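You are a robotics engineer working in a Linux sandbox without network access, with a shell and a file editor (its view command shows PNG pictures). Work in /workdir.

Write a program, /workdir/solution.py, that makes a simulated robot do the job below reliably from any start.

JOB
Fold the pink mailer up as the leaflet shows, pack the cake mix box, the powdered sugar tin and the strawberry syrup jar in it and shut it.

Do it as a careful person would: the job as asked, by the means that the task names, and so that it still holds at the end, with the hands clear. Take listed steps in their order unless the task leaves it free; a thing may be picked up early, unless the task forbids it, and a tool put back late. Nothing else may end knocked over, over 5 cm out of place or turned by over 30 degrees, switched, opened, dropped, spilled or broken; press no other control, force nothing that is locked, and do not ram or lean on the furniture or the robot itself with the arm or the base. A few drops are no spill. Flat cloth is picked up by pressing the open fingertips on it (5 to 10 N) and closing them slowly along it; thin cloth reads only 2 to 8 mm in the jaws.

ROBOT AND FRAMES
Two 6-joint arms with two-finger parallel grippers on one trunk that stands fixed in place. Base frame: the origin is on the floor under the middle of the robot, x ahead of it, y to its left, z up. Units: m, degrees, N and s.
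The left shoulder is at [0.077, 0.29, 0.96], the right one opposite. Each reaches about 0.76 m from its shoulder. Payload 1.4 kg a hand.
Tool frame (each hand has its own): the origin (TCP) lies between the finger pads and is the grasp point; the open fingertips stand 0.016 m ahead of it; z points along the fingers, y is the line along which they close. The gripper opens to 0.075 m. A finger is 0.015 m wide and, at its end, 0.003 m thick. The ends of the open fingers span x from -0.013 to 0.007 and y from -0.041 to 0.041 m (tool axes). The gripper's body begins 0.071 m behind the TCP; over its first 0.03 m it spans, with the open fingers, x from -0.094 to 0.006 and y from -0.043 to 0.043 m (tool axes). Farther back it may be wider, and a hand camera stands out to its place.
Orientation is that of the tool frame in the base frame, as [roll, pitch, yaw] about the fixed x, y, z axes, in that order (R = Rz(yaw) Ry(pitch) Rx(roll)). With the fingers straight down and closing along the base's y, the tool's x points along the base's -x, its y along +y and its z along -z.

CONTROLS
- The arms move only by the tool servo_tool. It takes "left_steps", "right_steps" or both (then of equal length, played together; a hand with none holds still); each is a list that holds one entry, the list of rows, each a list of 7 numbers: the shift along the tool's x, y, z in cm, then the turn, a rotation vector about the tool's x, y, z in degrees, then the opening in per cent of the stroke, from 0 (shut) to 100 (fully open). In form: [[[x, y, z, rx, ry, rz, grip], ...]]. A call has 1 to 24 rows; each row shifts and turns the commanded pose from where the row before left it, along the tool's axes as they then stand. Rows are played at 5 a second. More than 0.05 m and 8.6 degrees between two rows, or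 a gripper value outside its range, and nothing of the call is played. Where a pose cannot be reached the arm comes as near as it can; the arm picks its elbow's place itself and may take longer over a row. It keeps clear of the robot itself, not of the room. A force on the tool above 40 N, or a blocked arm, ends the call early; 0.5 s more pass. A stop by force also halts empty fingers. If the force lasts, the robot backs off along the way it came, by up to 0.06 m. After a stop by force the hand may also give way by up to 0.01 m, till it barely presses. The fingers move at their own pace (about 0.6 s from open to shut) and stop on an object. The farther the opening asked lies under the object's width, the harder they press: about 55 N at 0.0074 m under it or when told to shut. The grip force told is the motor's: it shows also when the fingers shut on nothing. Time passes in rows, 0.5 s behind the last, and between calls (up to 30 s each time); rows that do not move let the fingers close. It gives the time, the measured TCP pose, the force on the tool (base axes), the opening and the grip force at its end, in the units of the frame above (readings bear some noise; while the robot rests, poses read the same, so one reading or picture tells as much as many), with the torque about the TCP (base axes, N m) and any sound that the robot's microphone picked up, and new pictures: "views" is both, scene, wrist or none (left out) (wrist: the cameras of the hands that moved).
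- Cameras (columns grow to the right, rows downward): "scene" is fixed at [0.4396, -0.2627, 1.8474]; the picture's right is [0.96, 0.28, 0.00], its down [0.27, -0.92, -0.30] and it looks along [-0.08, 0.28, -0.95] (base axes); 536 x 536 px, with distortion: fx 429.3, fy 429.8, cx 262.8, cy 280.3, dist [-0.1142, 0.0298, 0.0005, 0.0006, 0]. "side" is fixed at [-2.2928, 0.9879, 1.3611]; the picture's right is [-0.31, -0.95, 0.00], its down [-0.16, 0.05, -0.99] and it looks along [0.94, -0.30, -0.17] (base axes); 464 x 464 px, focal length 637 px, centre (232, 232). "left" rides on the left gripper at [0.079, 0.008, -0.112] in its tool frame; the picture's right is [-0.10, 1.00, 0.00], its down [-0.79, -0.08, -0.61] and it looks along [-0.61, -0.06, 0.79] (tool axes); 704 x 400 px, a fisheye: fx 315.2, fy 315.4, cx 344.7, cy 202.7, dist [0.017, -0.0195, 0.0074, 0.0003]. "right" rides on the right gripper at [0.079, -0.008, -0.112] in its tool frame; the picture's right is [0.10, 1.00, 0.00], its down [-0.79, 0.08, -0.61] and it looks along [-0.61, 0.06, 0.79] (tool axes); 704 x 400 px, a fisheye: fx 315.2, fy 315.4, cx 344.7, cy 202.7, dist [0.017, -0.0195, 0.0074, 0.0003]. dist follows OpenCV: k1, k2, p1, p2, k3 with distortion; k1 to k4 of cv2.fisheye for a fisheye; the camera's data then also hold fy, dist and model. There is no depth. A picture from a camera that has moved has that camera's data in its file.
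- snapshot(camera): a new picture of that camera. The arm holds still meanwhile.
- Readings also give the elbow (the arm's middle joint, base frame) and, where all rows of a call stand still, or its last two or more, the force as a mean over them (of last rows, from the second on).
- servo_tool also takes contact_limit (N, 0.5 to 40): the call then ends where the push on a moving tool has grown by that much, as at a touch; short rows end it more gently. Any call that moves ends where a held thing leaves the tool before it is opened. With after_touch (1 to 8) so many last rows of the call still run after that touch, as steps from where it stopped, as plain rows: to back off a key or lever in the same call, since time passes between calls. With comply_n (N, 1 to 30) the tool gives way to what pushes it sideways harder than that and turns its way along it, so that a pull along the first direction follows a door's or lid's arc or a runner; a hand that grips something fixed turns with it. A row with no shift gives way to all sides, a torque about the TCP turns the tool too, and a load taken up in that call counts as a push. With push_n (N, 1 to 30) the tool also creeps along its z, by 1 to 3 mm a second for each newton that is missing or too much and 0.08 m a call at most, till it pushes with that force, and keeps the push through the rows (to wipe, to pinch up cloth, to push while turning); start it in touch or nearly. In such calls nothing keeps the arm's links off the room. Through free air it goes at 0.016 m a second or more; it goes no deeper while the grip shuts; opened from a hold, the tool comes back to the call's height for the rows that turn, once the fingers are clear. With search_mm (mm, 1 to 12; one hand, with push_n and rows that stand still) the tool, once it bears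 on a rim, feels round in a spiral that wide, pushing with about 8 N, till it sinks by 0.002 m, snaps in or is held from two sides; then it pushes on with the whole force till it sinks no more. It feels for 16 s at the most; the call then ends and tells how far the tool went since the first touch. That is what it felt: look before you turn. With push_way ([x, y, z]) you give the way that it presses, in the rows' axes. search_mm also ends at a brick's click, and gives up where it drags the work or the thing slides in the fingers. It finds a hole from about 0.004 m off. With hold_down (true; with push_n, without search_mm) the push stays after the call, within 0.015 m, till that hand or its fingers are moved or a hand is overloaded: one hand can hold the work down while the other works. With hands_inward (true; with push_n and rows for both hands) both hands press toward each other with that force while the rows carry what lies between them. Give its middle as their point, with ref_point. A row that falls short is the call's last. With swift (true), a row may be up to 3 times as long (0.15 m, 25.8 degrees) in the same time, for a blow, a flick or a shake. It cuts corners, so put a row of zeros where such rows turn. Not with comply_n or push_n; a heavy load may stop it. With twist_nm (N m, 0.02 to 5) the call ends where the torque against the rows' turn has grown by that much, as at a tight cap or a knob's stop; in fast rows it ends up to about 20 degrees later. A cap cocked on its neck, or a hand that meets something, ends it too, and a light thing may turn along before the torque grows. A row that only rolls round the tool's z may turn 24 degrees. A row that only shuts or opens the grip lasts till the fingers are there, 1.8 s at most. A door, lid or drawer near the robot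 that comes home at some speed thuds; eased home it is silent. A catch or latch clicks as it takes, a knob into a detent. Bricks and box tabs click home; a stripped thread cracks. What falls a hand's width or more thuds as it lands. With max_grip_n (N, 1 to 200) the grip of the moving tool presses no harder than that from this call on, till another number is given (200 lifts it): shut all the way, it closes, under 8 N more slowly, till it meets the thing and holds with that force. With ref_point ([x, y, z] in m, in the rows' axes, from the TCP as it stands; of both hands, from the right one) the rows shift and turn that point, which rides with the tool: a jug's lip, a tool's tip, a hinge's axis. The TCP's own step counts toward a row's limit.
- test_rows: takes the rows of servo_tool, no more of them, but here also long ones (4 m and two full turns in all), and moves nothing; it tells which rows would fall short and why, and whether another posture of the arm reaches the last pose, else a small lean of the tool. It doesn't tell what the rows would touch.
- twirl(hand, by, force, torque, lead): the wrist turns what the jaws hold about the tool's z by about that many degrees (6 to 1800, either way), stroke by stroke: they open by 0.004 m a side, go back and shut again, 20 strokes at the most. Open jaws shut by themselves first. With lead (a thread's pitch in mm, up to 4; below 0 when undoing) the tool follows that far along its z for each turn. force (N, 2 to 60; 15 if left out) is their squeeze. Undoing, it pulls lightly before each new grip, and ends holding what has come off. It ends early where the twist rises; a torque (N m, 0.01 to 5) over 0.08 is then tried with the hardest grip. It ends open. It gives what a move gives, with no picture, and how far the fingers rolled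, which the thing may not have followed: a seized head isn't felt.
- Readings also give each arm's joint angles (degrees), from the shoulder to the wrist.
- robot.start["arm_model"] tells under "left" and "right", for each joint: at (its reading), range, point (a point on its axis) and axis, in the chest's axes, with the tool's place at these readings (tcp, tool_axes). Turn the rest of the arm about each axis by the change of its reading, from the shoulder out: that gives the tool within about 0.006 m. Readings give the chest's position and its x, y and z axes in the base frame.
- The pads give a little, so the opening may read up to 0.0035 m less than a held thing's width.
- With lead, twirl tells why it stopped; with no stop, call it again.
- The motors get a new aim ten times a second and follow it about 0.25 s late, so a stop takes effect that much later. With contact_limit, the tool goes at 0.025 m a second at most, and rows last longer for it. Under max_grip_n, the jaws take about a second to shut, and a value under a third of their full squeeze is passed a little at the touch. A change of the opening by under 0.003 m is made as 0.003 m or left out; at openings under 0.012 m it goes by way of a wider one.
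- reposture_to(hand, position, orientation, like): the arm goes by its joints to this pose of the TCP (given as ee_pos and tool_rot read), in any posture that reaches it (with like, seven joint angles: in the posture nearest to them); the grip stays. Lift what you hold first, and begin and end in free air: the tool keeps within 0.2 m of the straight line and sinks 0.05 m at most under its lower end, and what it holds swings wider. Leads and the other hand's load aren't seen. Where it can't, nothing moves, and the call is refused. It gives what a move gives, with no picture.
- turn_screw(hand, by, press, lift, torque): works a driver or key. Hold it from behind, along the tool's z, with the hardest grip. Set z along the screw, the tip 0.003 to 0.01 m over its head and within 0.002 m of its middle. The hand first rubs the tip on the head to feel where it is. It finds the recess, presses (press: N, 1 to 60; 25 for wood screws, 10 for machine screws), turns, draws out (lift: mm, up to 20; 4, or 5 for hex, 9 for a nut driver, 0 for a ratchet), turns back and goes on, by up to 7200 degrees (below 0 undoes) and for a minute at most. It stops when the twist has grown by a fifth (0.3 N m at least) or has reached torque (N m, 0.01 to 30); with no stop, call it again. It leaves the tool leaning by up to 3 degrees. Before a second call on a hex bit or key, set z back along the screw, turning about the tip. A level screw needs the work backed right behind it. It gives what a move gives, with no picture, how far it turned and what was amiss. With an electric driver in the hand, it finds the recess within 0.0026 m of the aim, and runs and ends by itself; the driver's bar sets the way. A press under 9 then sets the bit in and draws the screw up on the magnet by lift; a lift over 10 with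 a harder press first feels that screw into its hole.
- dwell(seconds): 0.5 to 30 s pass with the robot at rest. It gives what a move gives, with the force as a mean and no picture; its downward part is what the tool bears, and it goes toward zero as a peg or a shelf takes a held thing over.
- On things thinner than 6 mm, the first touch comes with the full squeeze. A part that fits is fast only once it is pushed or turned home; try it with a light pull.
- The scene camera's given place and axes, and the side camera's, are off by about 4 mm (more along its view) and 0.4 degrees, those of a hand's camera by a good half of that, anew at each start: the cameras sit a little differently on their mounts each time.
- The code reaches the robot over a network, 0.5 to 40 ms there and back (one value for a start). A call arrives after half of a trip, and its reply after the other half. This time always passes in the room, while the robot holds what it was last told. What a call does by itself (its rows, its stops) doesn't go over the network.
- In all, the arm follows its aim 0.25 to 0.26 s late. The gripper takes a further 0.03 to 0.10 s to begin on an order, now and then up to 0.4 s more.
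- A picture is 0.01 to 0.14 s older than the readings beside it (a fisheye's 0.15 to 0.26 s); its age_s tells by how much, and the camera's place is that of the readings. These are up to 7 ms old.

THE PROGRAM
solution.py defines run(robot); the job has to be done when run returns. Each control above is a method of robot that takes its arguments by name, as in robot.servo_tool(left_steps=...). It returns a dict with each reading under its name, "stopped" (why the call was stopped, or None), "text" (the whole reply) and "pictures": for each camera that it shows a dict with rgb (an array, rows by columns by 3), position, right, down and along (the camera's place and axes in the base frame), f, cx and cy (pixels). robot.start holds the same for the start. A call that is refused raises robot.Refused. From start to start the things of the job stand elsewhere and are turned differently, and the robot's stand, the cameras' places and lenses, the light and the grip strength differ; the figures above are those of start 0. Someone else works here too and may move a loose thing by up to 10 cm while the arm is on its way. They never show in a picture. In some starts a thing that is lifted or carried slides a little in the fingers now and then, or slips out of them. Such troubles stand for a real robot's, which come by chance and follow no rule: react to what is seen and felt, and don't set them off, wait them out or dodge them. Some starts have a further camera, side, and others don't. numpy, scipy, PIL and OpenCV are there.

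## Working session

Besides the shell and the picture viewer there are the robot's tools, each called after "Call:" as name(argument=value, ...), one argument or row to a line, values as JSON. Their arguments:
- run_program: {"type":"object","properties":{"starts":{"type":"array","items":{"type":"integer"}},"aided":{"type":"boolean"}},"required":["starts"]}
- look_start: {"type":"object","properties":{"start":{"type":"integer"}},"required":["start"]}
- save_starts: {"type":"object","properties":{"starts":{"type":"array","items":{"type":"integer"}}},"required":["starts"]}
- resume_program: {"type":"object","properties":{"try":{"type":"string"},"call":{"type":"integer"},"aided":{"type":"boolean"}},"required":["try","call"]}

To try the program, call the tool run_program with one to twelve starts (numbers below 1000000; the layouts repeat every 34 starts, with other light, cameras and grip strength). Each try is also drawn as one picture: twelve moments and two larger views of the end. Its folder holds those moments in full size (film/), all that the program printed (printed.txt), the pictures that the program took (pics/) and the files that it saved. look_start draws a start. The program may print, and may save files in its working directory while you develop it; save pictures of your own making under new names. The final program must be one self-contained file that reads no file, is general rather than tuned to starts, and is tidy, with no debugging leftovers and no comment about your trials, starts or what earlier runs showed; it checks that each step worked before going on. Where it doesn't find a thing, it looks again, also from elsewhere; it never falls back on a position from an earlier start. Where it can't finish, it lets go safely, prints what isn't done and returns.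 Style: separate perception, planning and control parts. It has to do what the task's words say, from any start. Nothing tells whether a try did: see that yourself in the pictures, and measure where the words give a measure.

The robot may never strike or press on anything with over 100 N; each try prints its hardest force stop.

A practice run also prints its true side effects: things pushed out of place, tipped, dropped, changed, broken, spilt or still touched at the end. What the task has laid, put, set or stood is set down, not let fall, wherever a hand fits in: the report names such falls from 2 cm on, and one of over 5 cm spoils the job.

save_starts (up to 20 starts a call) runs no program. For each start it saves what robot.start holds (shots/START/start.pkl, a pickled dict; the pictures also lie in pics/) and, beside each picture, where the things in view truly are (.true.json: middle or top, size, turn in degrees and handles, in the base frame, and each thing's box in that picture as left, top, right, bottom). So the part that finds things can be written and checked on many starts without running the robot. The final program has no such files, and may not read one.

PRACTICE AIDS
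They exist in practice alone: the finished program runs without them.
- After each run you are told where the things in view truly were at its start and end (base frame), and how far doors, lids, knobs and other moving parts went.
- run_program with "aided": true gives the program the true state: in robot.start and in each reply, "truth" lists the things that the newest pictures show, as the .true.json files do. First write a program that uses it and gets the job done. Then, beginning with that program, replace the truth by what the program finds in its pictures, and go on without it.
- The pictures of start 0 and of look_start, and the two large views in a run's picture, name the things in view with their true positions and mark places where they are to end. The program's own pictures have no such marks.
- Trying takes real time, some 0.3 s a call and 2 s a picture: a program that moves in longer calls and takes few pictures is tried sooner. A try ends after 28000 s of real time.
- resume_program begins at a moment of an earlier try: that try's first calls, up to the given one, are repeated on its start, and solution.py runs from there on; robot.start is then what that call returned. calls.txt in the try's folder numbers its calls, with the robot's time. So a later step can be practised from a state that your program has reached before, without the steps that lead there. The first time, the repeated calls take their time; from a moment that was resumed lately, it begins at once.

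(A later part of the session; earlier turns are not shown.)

```bash
cd /workdir; ls; ls src tools; wc -l src/*; cat tools/exp; cat tools/build.py
```

```text
dev
pics
runs
shots
solution.py
src
start0
tools
v
src:
a_geometry.py
b_robot.py
c_mailer.py
d_perception.py
e_eyes.py
f0_planning.py
f1_steps.py
g_stands.py
i_control.py
j_moves.py
k_job.py

tools:
__pycache__
build.py
cam.py
cmap.py
crop.py
dry.py
ed.py
exp
fitcol.py
fmap.py
fric.py
fshow.py
log
mont.py
packs.py
sum
topall.py
wrench.py
   116 src/a_geometry.py
   127 src/b_robot.py
   125 src/c_mailer.py
   467 src/d_perception.py
    71 src/e_eyes.py
   255 src/f0_planning.py
   513 src/f1_steps.py
   174 src/g_stands.py
   251 src/i_control.py
   444 src/j_moves.py
   212 src/k_job.py
  2755 total
#!/bin/bash
# exp "ARGS of Lab" : writes a dev solution.py
cat > /workdir/solution.py <<F
import os; os.environ['OMP_NUM_THREADS']=os.environ['OPENBLAS_NUM_THREADS']='1'
import sys; sys.path.insert(0,'/workdir/dev')
from lab import *
def run(robot): Lab(robot,$1).play()
F
import glob,sys
src='\n\n'.join(open(f).read() for f in sorted(glob.glob('/workdir/src/*.py')))
open('/workdir/dev/sol.py','w').write(src)
if len(sys.argv)>1: open('/workdir/solution.py','w').write(src)
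```

```bash
cd /workdir; cat dev/lab.py; cat src/k_job.py; cat src/j_moves.py
```

```text
import sys,os,pickle,glob,time,traceback
sys.path[:0]=['/workdir/dev','/workdir/tools']
for f in sorted(glob.glob('/workdir/src/*.py')): exec(compile(open(f).read(),f,'exec'))
from PIL import Image
np.set_printoptions(precision=1,suppress=True,linewidth=190)
TN={'front wall':'front','back wall':'back','lid':'lid','front flap':'flap','flap':'flap','lid flap':'flap','tuck flap':'flap'}
for s_,n_ in((1,'right'),(-1,'left')):
    for a_,b_ in(('front ear',)*2,('back ear',)*2,('outer wall','outer'),('wall top','rim'),('inner wall','inner'),('lid wing','wing'),('wing','wing')): TN[n_+' '+a_]=(b_,s_)
def vec(v): return '('+','.join('%.0f'%x for x in v).replace('-0','0')+')'
def short(n): return n[:2] if isinstance(n,str) else 'lr'[n[1]>0]+'.'+''.join(w[:2] for w in n[0].split())
def true_mailer(things,old=None):
    T={t['name'].replace('pink mailer ',''):t for t in things}; ang=dict(old.angles) if old else {}
    for k,t in T.items():
        if 'now' in t: ang[TN[k]]=t['now']
    A=[];B=[]
    for k,v in{'front wall':(0,-66.5),'back wall':(0,66.5),'right outer wall':(108.2,0),'left outer wall':(-108.2,0),'pink mailer':(0,0)}.items():
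        if k in T: A.append(v); B.append(np.array(T[k].get('pivot',T[k]['centre'])[:2])*1000)
    if len(A)<2: return Mailer(old.pose,ang) if old else None
    A=np.array(A);B=np.array(B);a=A-A.mean(0);b=B-B.mean(0)
    th=np.degrees(np.arctan2((a[:,0]*b[:,1]-a[:,1]*b[:,0]).sum(),(a*b).sum()))
    return Mailer(frame(rz(th),[*(B.mean(0)-rz(th)[:2,:2]@A.mean(0)),740]),ang)
def describe(m): return 'M(%.0f,%.0f,%.1f) '%(*m.pose[:2,3],heading(m.pose))+' '.join('%s=%.0f'%(short(k),v) for k,v in m.angles.items() if abs(v)>1.5)
class Tap:
    """wraps robot: keeps truth, numbers calls, saves pictures with state"""
    def __init__(s,robot): s.r=robot; s.start=robot.start; s.Refused=robot.Refused; s.m=None; s.n=s.m_n=0; s.things={}; s.rig=None; s.note(robot.start)
    def note(s,r):
        if 't' in r: s.last=r
        if r.get('truth'):
            s.m=true_mailer(r['truth'],s.m); s.things.update({t['name']:t for t in r['truth']})
    def __getattr__(s,k):
        def f(**a):
            r=getattr(s.r,k)(**a); s.n+=1; s.m_n=s.n if k=='servo_tool' else s.m_n; s.note(r) if k!='test_rows' else 0
            if k=='test_rows' and 'row ' in r['text'][6:] and 'short' in r['text']: print('!?',s.last['t'],*[l[:1]+' '+l[l.find('(row'):][:85] for l in r['text'].split('\n') if 'short' in l])
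            if k!='test_rows':
                if r['stopped'] or 'short' in r['text']: print('!!',r['t'],(r['stopped'] or '').split(';')[0][11:],*[l[-75:] for l in r['text'].split('\n') if 'short' in l])
                for l in r['text'].split('\n'):
                    if any(k in l.lower() for k in('sound','hear','click','thud','microph')): print('    %.1f'%r['t'],l)
            return r
        return f
class LabEyes(Eyes):
    def view(s,hand,picture=None):
        picture=picture or s.rig.picture(hand); v=Eyes.view(s,hand,picture); s.count=getattr(s,'count',0)+1; v.tag='%03d%s'%(s.count,hand[0]); t=s.rig.robot
        pickle.dump((picture,s.rig.arms,hand,s.greys[hand],s.tracker.state,s.tracker.cov,t.m,t.things,s.planner.blocks),open('v_%s.pkl'%v.tag,'wb')); return v
    def tell(s,tag,views,ok,before):
        m,t=s.planner.mailer,s.rig.robot.m; o=[]; c=place_of(m.pose)-before
        sup=[(v.tag,*s.tracker.support([v])) for v in views]; o+=['%s:%d/%d'%x for x in sup if not ok or x[1]<.8*x[2] or x[2]<40]
        if np.abs(c*(1,1,2)).max()>7: o.append('c'+vec(c))
        if t:
            d=place_of(m.pose)-place_of(t.pose)
            if np.abs((d-getattr(s,'d',99))*(1,1,2)).max()>4: s.d=d; o.append('d'+vec(d))
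            e={n:m.angle(n)-t.angle(n) for n in NAMES[1:]}
            for k in SIDES: e['inner',k]+=e.pop(('rim',k))
            o+=['%s%+.0f'%(short(n),x) for n,x in e.items() if abs(x)>2.5+2*(kind(n)=='inner')]
        news=s.job.news(None if t else m)
        if o or news or not ok: print('  ',views[0].tag[:3],'' if ok else 'FAILED',*o,'|',news)
    def follow(s,views,loose=()):
        b=place_of(s.planner.mailer.pose); ok=Eyes.follow(s,views,loose); s.tell('look',views,ok,b); return ok
    def discover(s,views):
        b=place_of(s.planner.mailer.pose); ok=Eyes.discover(s,views); s.tell('discover',views,ok,b); return ok
    def find(s,block,views,reach,spin):
        b=place_of(block.pose); q=Eyes.find(s,block,views,reach,spin); t=[t for n,t in s.rig.robot.things.items() if block.name in n.split() and 'centre' in t]
        print('   find',block.name,views[-1].tag,'%.2f'%q,vec(place_of(block.pose)),*['d'+vec(block.pose[:2,3]-1000*np.array(t['centre'][:2])) for t in t[:1]]); return q
class Lab(Job):
    def __init__(s,robot,run=None,call=0,stop=99,probe=True):
        sys.stdout=open('log.txt','w',buffering=1); s.robot=Tap(robot); s.stop,s.probe,s.seen,s.first,s.clock=stop,probe,[],0,time.process_time()
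        Job.__init__(s,Rig(s.robot)); s.eyes=LabEyes(s.rig,s.planner); s.eyes.job=s; s.rig.trace=lambda h,x: s.note('  x'+vec(x),s.mailer.pose,h,truth=s.probe>1)
        if run:
            t=robot.start['t']; f=min(glob.glob('/workdir/runs/%s*/st_*.pkl'%run),key=lambda f:abs(float(f.split('st_')[-1][:-4])-t))
            arms,s.robot.m,s.robot.n,s.robot.things,s.eyes.tracker,s.eyes.greys,s.eyes.count,pl,s.first,more=pickle.load(open(f,'rb')); print('resume',t,f[-13:],'step',s.first)
            s.robot.n=s.robot.m_n=call or s.robot.n; s.eyes.tracker.locked=getattr(s.eyes.tracker,'locked',set()); s.arms.update(arms); vars(s.planner).update(pl); vars(s).update(more); s.eyes.publish()
    def save(s):
        pickle.dump((s.arms,s.robot.m,s.robot.m_n,s.robot.things,s.eyes.tracker,s.eyes.greys,getattr(s.eyes,'count',0),{k:v for k,v in vars(s.planner).items() if k!='arms'},s.k,
                     {k:v for k,v in vars(s).items() if k in('home',)}),open('st_%.1f.pkl'%s.robot.last['t'],'wb'))
    def begin(s,k,step,args):
        s.k=k; s.save(); print('== %d %s%s t=%.0f call %d cpu %.0f'%(k,step.__name__,args,s.robot.last['t'],s.robot.m_n,time.process_time()-s.clock))
        if k>=s.stop: raise SystemExit
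    def attempt(s,move,*a):
        s.save(); print(' -%d'%s.robot.m_n,end=''); return Job.attempt(s,move,*a)
    def play(s):
        try: s.work(s.first)
        except SystemExit: pass
        except Exception: print(traceback.format_exc()[-900:])
        print('END t=%.0f'%s.robot.last['t'],describe(s.robot.m) if s.robot.m else '')
    def news(s,m=None):
        m=m or s.robot.m; o=[]; seen=s.seen=s.seen or {'p':0}
        if np.abs((place_of(m.pose)-seen['p'])*(1,1,2)).max()>3.5: seen['p']=place_of(m.pose); o.append('M'+vec(seen['p']))
        for n in NAMES[1:]:
            if abs(m.angle(n)-seen.get(n,0))>1.6: seen[n]=m.angle(n); o.append('%s=%.0f'%(short(n),seen[n]))
        return ' '.join(o)
    def note(s,tag,*a,truth=0):
        if not a or isinstance(a[0],Way): return print(' ',tag,' || '.join(show(s.planner,w) for w in a))
        if truth and s.probe and s.robot.m: s.robot.snapshot(camera='scene')
        if s.probe>2: print('pic',s.robot.n+1); s.robot.snapshot(camera=a[1])
        F,o=a[0],''
        for h in a[1:]:
            r=s.arms[h]; o+=' %s e%s F%s w%.0f'%(h[0].upper(),vec(-r.miss()@F[:3,:3]),vec(r.force@F[:3,:3]),r.width)
        print('    ',tag,o,'|',s.news() if s.robot.m else '',*(['%.1f/%.1f/%.1f'%(s.robot.m.angle(('outer',k)),s.robot.m.angle(('rim',k)),sum(s.robot.m.angle((n,k)) for n in('outer','rim','inner'))) for k in [SIDES[HANDS.index(a[1])]*-1]] if truth>1 and s.robot.m else []))
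def load_view(f):
    pic,arms,hand,greys,state,cov,m,things,blocks=pickle.load(open(f,'rb')); tr=Tracker(); tr.state,tr.cov=state,cov
    v=View(pic,arms[hand],arms[OTHER[hand]],np.median(greys,axis=0) if len(greys)>4 else None); v.pic=pic; v.things=things; v.blocks=blocks; return v,tr,m
def guarded(f):
    def run(robot):
        try: f(robot)
        except Exception: print(traceback.format_exc()[-700:])
    return run
def fake(x,y,yaw,angles={}):
    arms={}
    for h in HANDS:
        T=PARKED[h].pose; arms[h]=Arm(h,{h+'_tool_rot':Rotation.from_matrix(T[:3,:3]).as_euler('xyz',degrees=True),h+'_ee_pos':T[:3,3]/1000,h+'_force':[0,0,0],h+'_gripper_width':0})
    p=Planner(arms); p.mailer=Mailer(frame(rz(yaw),(x,y,740)),dict(angles)); return p
def show(p,w):
    T=inverse(p.mailer.pose)@w.pose; z=-T[:3,2]; t=np.degrees(np.arccos(z[2])); return '%s cam%.0f lean%s'%(vec(apply(T,w.at)),heading(T),vec(z[:2]/max(np.hypot(*z[:2]),1e-9)*t))
def why(p,hand,ways):
    """worst joint room, plate gap and nearest panel"""
    o=[]
    for i,w in enumerate(ways):
        st=Stance(p.arms[hand],w); q=np.degrees(p.arms[hand].joints(w.pose)[0]); m=p.mailer.bent(w.angles)
        c=st.clearance(m,p.blocks,w.touch,1); who=''
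        if c<12:
            hp=hand_points(w.width); pts=np.vstack([apply(w.pose,hp),st.true[HAND_BALLS:]]); rad=np.r_[np.zeros(len(hp)),RADII[HAND_BALLS:]]; b=(1e9,'')
            for k,(n,F) in enumerate(m.frames().items()):
                l=apply(inverse(F),pts); g=np.hypot((l[:,:2]@EDGES[k][:,:2].T+EDGES[k][:,2]).max(1).clip(0),l[:,2]-1.5)-rad
                if n in w.touch or (w.touch and F[2,2]>.99 and abs(F[2,3]-740)<10): g[:2*len(FINGER)]=1e9
                j=g.argmin(); b=min(b,(g[j],short(n)+':'+(str(hp[j].astype(int).tolist()).replace(' ','') if j<len(hp) else 'B%d'%(j-len(hp)+HAND_BALLS))))
            who='%.0f'%c+(b[1] if b[0]-3<c+.5 else 'table')
        j=np.minimum(q-np.degrees(LOW),np.degrees(HIGH)-q).argmin()
        e=('j%d=%.0f/r%.0f'%(j,q[j],st.room) if st.room<7 else 'plate%.1f'%st.ease() if st.ease()<1 else '')
        if e or who: o.append('%d[%s %s]'%(i,e,who))
    return ' '.join(o)
def why2(p,hand,ways,other):
    b=Stance(p.arms[OTHER[hand]],other); o=[]
    for i,w in enumerate(ways):
        a=Stance(p.arms[hand],w); g=np.minimum(cdist(a.read,b.read),cdist(a.true,b.true))-RADII[:,None]-RADII
        if g.min()<12: o.append('%d[%.0f %d-%d]'%(i,g.min(),*np.unravel_index(g.argmin(),g.shape)))
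    return ' '.join(o)
# ---------------------------------------------------------------------------------------------
# The job
# ---------------------------------------------------------------------------------------------

class Job(Hands):
    """The steps of the job. Each is checked by a look, and tried again if it did not work."""

    def steps(self):
        return ([('finding the things', self.get_bearings)] +
                [('creasing a side', self.fold, ('inner', side)) for side in SIDES] +
                [('raising the front wall', self.fold, 'front')] +
                [(f'folding a {ear} in', self.fold, (ear, side)) for ear in ('back ear', 'front ear') for side in SIDES] +
                [('raising the back wall', self.raise_back)] +
                [('rolling a side in', self.lock_side)] * len(SIDES) +
                [('packing the goods', self.pack)] * len(GOODS) +
                [('folding a wing', self.fold, ('wing', side)) for side in SIDES] +
                [('shutting the lid', self.close), ('putting the board back', self.put_board_back)])

    def work(self, first=0):
        steps = self.steps()
        for k, (_, step, *args) in list(enumerate(steps))[first:]:
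            self.made = []
            self.begin(k, step, args)  # dev
            try:
                step(*args)
            except Trouble as trouble:
                print(f'Stopped: {trouble}. Not done:', ', '.join(dict.fromkeys(name for name, *_ in steps[k:])))
                break
        self.clear_away()

    def clear_away(self):
        self.withdraw(HANDS)
        try:
            self.go({hand: replace(PARKED[hand], width=OPEN) for hand in HANDS})
        except Trouble as trouble:
            print(f'The arms stay where they are: {trouble}')

    def attempt(self, move, *args):
        """Makes a move, in another way if this step has made it before; if it breaks off, the hands withdraw."""
        Option.whim = 0 if move == self.drag else min(0.12 * self.made.count(move), 0.36)
        self.made.append(move)
        try:
            return move(*args)
        except Trouble as trouble:
            print(f'A move broke off: {trouble}')
            self.withdraw()
        finally:
            Option.whim = 0
            self.eyes.pushed(6, 2.5, 1)

    def get_bearings(self):
        """Looks round from high up, and then at the blank from many sides, which shows the arms' errors."""
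        views = [self.eyes.view(hand, self.rig.robot.start['pictures'][hand]) for hand in HANDS]
        seen = self.eyes.discover(views)
        for toward, pitch in ((0, 15), (45, 20), (-45, 20)):
            R = rz(toward) @ ry(-pitch) @ DOWN
            self.go({hand: Way(frame(R, (310, 220 * side + toward, 990)), OPEN) for hand, side in zip(HANDS, SIDES)})
            views += [self.eyes.view(hand) for hand in HANDS]
            seen = (seen and self.eyes.follow(views[-2:])) or self.eyes.discover(views[-2:])
        self.survey() if seen else self.sweep_for_blank()
        self.eyes.take_stock(views)
        for swing, pitch, roll, far in ((30, -10, 12, 290), (-35, 15, -15, 270), (-15, -15, 17, 250), (45, 20, -8, 270)):
            views += self.watch(self.mailer.pose[:3, 3], spread=80, swing=swing, pitch=pitch, roll=roll, far=far)
            self.eyes.follow(views[-2:])
        self.eyes.tracker.anchor()
        missing = self.eyes.take_stock(views)
        for target in ((600, -200), (650, 300), (450, -450), (700, 0)):
            if missing:
                views += self.watch(np.array([*target, TABLE]), pitch=20, far=420)
                missing = self.eyes.take_stock(views)
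        if set(missing) - {'leaflet'}:
            raise Trouble('not found: ' + ', '.join(missing))
        self.home = self.planner.block('board').pose

    def sweep_for_blank(self):
        for target in product((330, 480), (0, 200, -200)):
            if self.eyes.discover(self.watch(np.array([*target, TABLE]), far=450)):
                return
        raise Trouble('the mailer is not to be seen')

    def stand(self, stage):
        """Slides the mailer to where the arms can do a stage of the job, with the board out of its way."""
        target = choose_stand(self.planner, stage)
        slide = self.carry if self.eyes.tracker.locked else self.drag
        for _ in range(7):
            if target is None or max(np.divide(apart(self.mailer.pose, target), (7, 2.2))) < 1:
                return
            self.note('stand %s %s' % (stage, vec(place_of(target))))  # dev
            by = clearing_shift(self.planner, target)
            if by is None:
                self.attempt(slide, next_stop(self.planner, target))
                self.survey()
            else:
                self.shift_board(by)

    def shift_board(self, by):
        self.attempt(self.shove, by)
        things = riders(self.planner)
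        views = self.locate(self.planner.block('board'), np.linalg.norm(by))
        for good in things:
< truncated lines 236-519 >
...       def rolled(angle, force):
            pose = pivot @ frame(rx(-angle)) @ inverse(pivot) @ down.pose
            return Way(pose).pressing(E, (0, 0, -force), tip(inner * (held / 2 + 8)))

        reached = 0
        for angles in ((5, 16), np.linspace(25, top, 3)):
            if arm.width > PANELS[name].length - 14:
                self.move({hand: [rolled(a, np.interp(a, [20, 60], [press, 0.6 * press])) for a in angles]}, step=14, hold=2 * (reached > 0))
                reached = angles[-1]
        self.note('top %d' % reached, E, hand)  # dev
        self.move({hand: [rolled(0.45 * reached, 0.5 * press), rolled(0.4 * reached, 0)]}, step=20)
        width = min(OPEN, max(held + 8, 20))
        self.rig.grip(hand, width)
        self.move({hand: [replace(rolled(0.3 * reached, 0), width=width).moved(E, z=60)]}, step=20)
        self.eyes.expect({name: max(0.45 * (reached - 12), 0)}, 8)

    def scoop(self, name, crush=0):
        """Folds a lifted panel well past upright while the other hand holds the blank down."""
        (hand, ways), (other, holding) = self.approach(scoop_plan, name).items()
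        E, hold, press, last = self.mailer.crease(name), holding[2], -holding[1].force[2], ways[-1].angles[name]
        self.move({hand: [ways[1].moved(E, z=8)], other: [hold.moved(E, z=9)]})
        self.rig.settle([hand], 2)
        self.rig.settle([other], 4, 2)
        self.note('above', E, hand, other)  # dev
        self.move({hand: [ways[1]], other: [hold, holding[1]]}, step=8)
        self.move({hand: [ways[1].moved(E, y=7), ways[2]]}, step=8)
        self.move({hand: ways[3:], other: [replace(hold, force=np.r_[-0.6 * w.force[:2], -press]) for w in ways[3:]]}, step=12, hold=4)
        self.note('fold', E, hand, other, truth=1)  # dev
        back = [replace(w.moved(E), width=48) for w in ways[:1:-1] if w.angles[name] > 86]
        back = {hand: back + [back[-1].moved(E, y=-6, z=55)]}
        if crush:
            self.move({hand: [ways[-1].pressing(E, (0, 1.5, -9))]})
            self.move({other: [hold, holding[0]]}, step=20)
            self.overfold(hand, crush)
            self.move(back, step=20)
        else:
            self.move({**back, other: [hold.pressing(E, (0, 0, -8))]}, step=25)
            self.move({other: [hold, holding[0]]}, step=20)
        self.eyes.expect({name: 87 if crush else 0.59 * (last - 12)}, 6)

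    def overfold(self, hand, force):
        """The other hand joins the one that has folded the front wall, and each presses it down with this force."""
        E, pressed, other = self.mailer.crease('front'), self.arms[hand].goal, OTHER[hand]
        self.eyes.expect({'front': 138}, 6)
        plan = overfold_plan(self.planner.supposing(keeper=hand), -np.sign(apply(inverse(E), pressed.pose[:3, 3])[0]))
        if not plan.options:
            raise Trouble('the second hand does not reach the front wall')
        over, touch, down = plan.ways(self.mailer)[other]
        self.go({other: over})
        self.move({other: [touch.moved(E, z=8)]})
        self.rig.settle([other], 2)
        for part in (0.5, 1):
            self.move({other: [blend_ways(touch, down, part * force / 28).pressing(E, (0, 0, -part * force))],
                       hand: [pressed.moved(E, y=0.2 * part * force, z=-0.4 * part * force).pressing(E, (0, 0, -part * force))]}, step=8, hold=int(4 * part))
        self.note('crush %d' % force, E, hand, other, truth=1)  # dev
        self.move({other: [touch, over.moved(E, y=-6, z=15)], hand: [pressed]}, step=20)
        self.go({other: PARKED[other]})
        self.eyes.expect({('front ear', side): -20 for side in SIDES}, 10)

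    def front_ear(self, side):
        """Sweeps a front ear round while the other hand holds the front wall."""
        (hand, ways), (other, holding) = self.approach(front_ear_plan, side).items()
        M, name = self.mailer.pose, ('front ear', side)
        self.move({hand: [ways[1]], other: [holding[1]]})
        self.rig.settle([other], 2)
        if self.rig.grip(other, 0, 30) < 1.2:
            raise Trouble('the jaws missed the front wall')
        self.move({other: [replace(holding[1], width=0).pressing(M, (0, 0, -6))]})
        self.move({hand: ways[2:-1]}, step=15, hold=4)
        self.note('sweep', M, hand, other, truth=1)  # dev
        self.move({hand: [w.moved(M) for w in ways[-3:-7:-1]] + [ways[-6].moved(M, z=55)]}, step=25)
        self.move({other: [replace(holding[1], width=0)]})
        self.rig.grip(other, 50)
        self.move({other: [holding[0]]}, step=20)
        self.eyes.expect({name: 0.59 * (ways[-2].angles[name] - 12)}, 6)

    def crank(self):
        """Raises the back wall by its ear, and keeps hold of it."""
        (hand, ways), = self.approach(crank_plan, crank_advance(self.planner)).items()
        M, arm = self.mailer.pose, self.arms[hand]
        self.move({hand: [ways[1]]})
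        self.rig.settle([hand], 2)
        if self.rig.grip(hand, 0, hold=1) < 1.2:
            raise Trouble('the jaws missed the back ear')
        self.note('gripped', M, hand)  # dev
        rise, press = ([replace(w, width=0) for w in part] for part in (ways[2:-5], ways[-5:]))
        self.move({hand: rise}, step=14)
        self.note('cranked', M, hand, truth=1)  # dev
        drift = shift(*(apply(arm.pose(), tip()) - apply(arm.goal.pose, tip()))[:2])
        press = [replace(w, pose=drift @ w.pose) for w in press]
        self.move({hand: [press[0].pressing(M, (0, -1, -6))]})
        self.rig.grip(hand, 0, 9, hold=2)
        for w in press[1:]:
            self.move({hand: [w]}, step=5, hold=2)
        self.move({hand: [press[-1]]}, hold=3)
        self.note('stop', M, hand, truth=1)  # dev
        self.rig.grip(hand, 0, hold=2)
        self.planner.keeper = hand
        self.eyes.pushed(10, 4, 1, drift @ press[-1].carry @ M)
        self.eyes.expect(press[-1].angles, 5)

    def tilt_back(self, angle):
        """Turns the hand that holds a back ear till the back wall stands at this angle."""
        hand, M = self.planner.keeper, self.mailer.pose
        pose = M @ about(rx(angle - self.mailer.angle('back')), (0, 66.5, CARD / 2)) @ inverse(M) @ self.arms[hand].pose()
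        self.move({hand: [Way(pose).pressing(M, (0, 0, -8), apply(inverse(pose) @ M, (apply(inverse(M), pose[:3, 3])[0], 25, 0)))]}, step=6)
        self.eyes.pushed(3, 1)
        self.eyes.expect({'back': angle}, 4)

    def back_ear(self, side, last):
        """Bends a back ear that stands out too far inward again."""
        (hand, ways), = self.approach(back_ear_plan, side, last).items()
        M = self.mailer.pose
        self.move({hand: ways[1:]}, step=12, hold=2)
        self.note('bent', M, hand, truth=1)  # dev
        self.move({hand: [w.moved(M) for w in ways[:2:-1]] + [ways[3].moved(M, y=-30, z=50)]}, step=20)
        self.eyes.expect({('back ear', side): 86}, 6)

    def roll(self, side):
        """Rolls a side over its ears while the other hand holds the mailer down."""
        (hand, ways), = self.approach(roll_plan, side).items()
        M, holder = self.mailer.pose, self.planner.keeper
        self.move({hand: [ways[1]]})
        self.rig.settle([hand], 2)
        hold = self.arms[holder].goal
        hold = replace(hold, at=apply(inverse(hold.pose) @ M, (-side * 85, 20, 0)))

        def holding(w):
            return {holder: [replace(hold, force=np.r_[-0.5 * w.force[:2], -14])]}

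        self.move({hand: ways[2:5], **holding(ways[4])}, step=8, max_grip_n=200)
        self.eyes.expect({('outer', side): 60, ('inner', side): 60}, 25)
        self.rig.steer(hand, ways[5:-2], holding, step=8)
        lowered = ways[-3].moved(M, z=ways[-2].pose[2, 3] - ways[-3].pose[2, 3])
        self.move({hand: [lowered, ways[-2]], holder: [hold.pressing(M, (0, 0, -8))]}, step=4, hold=3)
        self.note('closed', M, hand, holder, truth=1)  # dev
        self.seat(hand, side)

    def reseat(self, side):
        """Goes astride a side that is rolled but not locked, and seats it."""
        (hand, ways), = self.approach(seat_plan, side).items()
        self.move({hand: [ways[1]]}, step=10, hold=1, contact_limit=12)
        self.seat(hand, side)

    def seat(self, hand, side):
        """Presses the rim of a rolled side level, squeezes the side till its tabs stand over their slots, and presses till both click."""
        arm, clicks = self.arms[hand], self.rig.clicks
        if abs(arm.miss()[2]) > 10 or not 6 < self.rig.grip(hand, 0, 35) < 12:
            raise Trouble('the side is not between the jaws')
        off = apply(inverse(self.mailer.pose) @ arm.pose(), tip())[0] - side * 104.5
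        self.eyes.pushed(5, 2, 1, self.mailer.pose @ shift(off))
        self.eyes.expect({('outer', side): 90, ('rim', side): 70, ('inner', side): 108}, 4)

        def press(force, width, inward=0):
            ways = [astride(self.mailer, side, height, width, n, inward) for height, n in ((17, 0), (15, 4), (13, force))]
            try:
                self.move({hand: ways}, step=5, hold=1)
            except Barred:
                pass
            self.note('pressed', self.mailer.pose, hand, truth=2)  # dev
            self.move({hand: ways[:1]})

        for squeeze, force in ((5, 22), (7, 25), (4, 28), (5, 30)):
            self.rig.grip(hand, 14)
            press(force, 30, 8)
            self.move({hand: [astride(self.mailer, side, 17, 14)]}, step=5)
            self.rig.grip(hand, 0, 35)
            press(force, self.rig.grip(hand, 0, squeeze))
            press(force, self.rig.grip(hand, 14 if self.rig.clicks == clicks else 30))
            if self.rig.clicks - clicks >= 2:
                break
        self.move({hand: [astride(self.mailer, side, 25, 30)]})

    def take_over(self, side):
        """A hand takes hold of a rolled side, and the other one lets go."""
        hand, holder = HANDS[side > 0], self.planner.keeper
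        if apart(self.arms[hand].pose(), astride(self.mailer, side, 25, 13).pose)[0] > 15:
            self.move({hand: self.approach(seat_plan, side)[hand][1:]}, step=10)
        self.move({hand: [astride(self.mailer, side, 25, 13)]})
        if self.rig.grip(hand, 0) < 5:
            raise Trouble('the jaws missed the side')
        if holder:
            self.let_go(holder)
        self.planner.keeper = hand

    def transfer(self, good, plan):
        """Carries a good as planned."""
        hand, (over, take, *planned) = self.hover(plan, good)
        arm, level = self.arms[hand], np.eye(4)
        self.move({hand: [blend_ways(over, take, 0.5), take.moved(level, z=12)]}, hold=1)
        self.rig.settle([hand], 3)
        self.move({hand: [take]}, step=6, hold=1)
        self.rig.settle([hand], 2)
        held = self.rig.grip(hand, 0, 14)
        self.note('taken', good.pose, hand)  # dev
        if abs(held - good.size[0]) > 8:
            raise Trouble(f'the jaws missed the {good.name}')
        slip, grasp = inverse(take.pose) @ arm.pose(), inverse(take.pose) @ good.pose

        def due():
            return [replace(w, pose=w.pose @ slip, width=held) for w in plan.ways(self.mailer)[hand][2:]]

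        self.planner.blocks.remove(good)
        try:
            arm.weight = WEIGHT[good.name]
            self.move({hand: [replace(take.moved(level, z=45), width=held)]}, carrying=True)
            arm.load = apply(inverse(take.pose), good.corners())
            self.go({hand: due()[0]}, carrying=True)
            self.eyes.follow([self.eyes.view(hand)])
            above, lower, put = due()
            self.move({hand: [lower]}, hold=1, carrying=True)
            self.rig.settle([hand], 2)
            self.move({hand: [put.moved(level, z=5)]}, step=8, hold=1, carrying=True)
            self.rig.settle([hand], 2)
            self.move({hand: [put.moved(level, z=-1)]}, step=3, hold=1, carrying=True)
            self.note('put', self.mailer.pose, hand)  # dev
        finally:
            good.pose = self.resting(arm.pose() @ inverse(slip) @ grasp)
            self.planner.blocks.append(good)
        self.rig.grip(hand, planned[-1].width)
        self.move({hand: [replace(w, width=arm.goal.width) for w in (lower, above)]})

    def resting(self, pose):
        """The pose of a good once it stands on what is under it."""
        board, place = self.planner.block('board'), pose[:3, 3]
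        height = (board.size[2] if outside(apply(inverse(board.pose), place), board.edges) < 0 else
                  CARD if outside(apply(inverse(self.mailer.pose), place), EDGES[0]) < 0 else 0)
        return poses_of([place_of(pose)], TABLE + height)[0]

    def wing(self, side):
        """Folds a wing flat onto the lid, so that it springs back no farther than upright."""
        (hand, ways), (other, holding) = self.approach(wing_plan, side).items()
        M = self.mailer.pose
        self.move({hand: [ways[1]], other: [holding[1]]}, hold=1)
        self.rig.settle([other], 2)
        self.rig.grip(other, 0, 30)
        hold = self.arms[other].goal
        self.move({hand: ways[2:-1], other: [replace(hold, force=np.r_[-0.5 * w.force[:2], -10]) for w in ways[2:-1]]}, step=12, hold=3)
        self.note('sweep', M, hand, other, truth=1)  # dev
        self.move({hand: [w.moved(M) for w in ways[-3:-6:-1]] + ways[-1:]}, step=20)
        self.move({other: [hold]})
        self.rig.grip(other, holding[0].width)
        self.move({other: [holding[0]]}, step=20)
        self.eyes.expect({('wing', side): 90}, 6)
        self.eyes.expect({'lid': self.mailer.angle('lid')}, 4)

    def shut(self):
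        """Bends the flap, swings the lid down and tucks the flap in behind the front wall."""
        plan = lid_plan(self.planner)
        if not plan.options:
            raise Trouble('the hands do not reach the flap')
        (other, turning), = self.approach(lambda _: Plan(plan.value, plan.options[:1])).items()
        hand, ways, M = OTHER[other], plan.options[1].ways(self.mailer), self.mailer.pose
        self.move({other: [turning[1]]}, hold=1)
        self.rig.settle([other], 2)
        if self.rig.grip(other, 0) < 1.2:
            raise Trouble('the jaws missed the flap')
        self.move({other: turning[2:-2]}, step=15, hold=2)
        self.note('twist', M, other, truth=1)  # dev
        self.eyes.expect(turning[-3].angles, 5)
        self.go({hand: ways[0]})
        self.move({hand: [ways[1]]}, hold=1, max_grip_n=200)
        self.rig.settle([hand], 2)
        self.move({hand: [ways[2]], other: [turning[-3].moved(M)]}, step=6, hold=1)
        self.rig.grip(other, turning[-2].width)
        self.move({other: turning[-1:]}, step=20)
        self.note('alone', M, hand, other, truth=1)  # dev
        self.go({other: PARKED[other]})
        for part in [ways[3:5], ways[5:7], ways[7:9]] + [[w] for w in ways[9:-1] + [ways[-2].pressing(M, (0, 0, -15))]]:
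            self.move({hand: part}, step=8, hold=1)
            self.note('tuck', M, hand, truth=1)  # dev
        self.move({hand: [ways[-2].moved(M), ways[-1]]})
        self.eyes.expect({'lid': 90, 'flap': 90}, 3)
```

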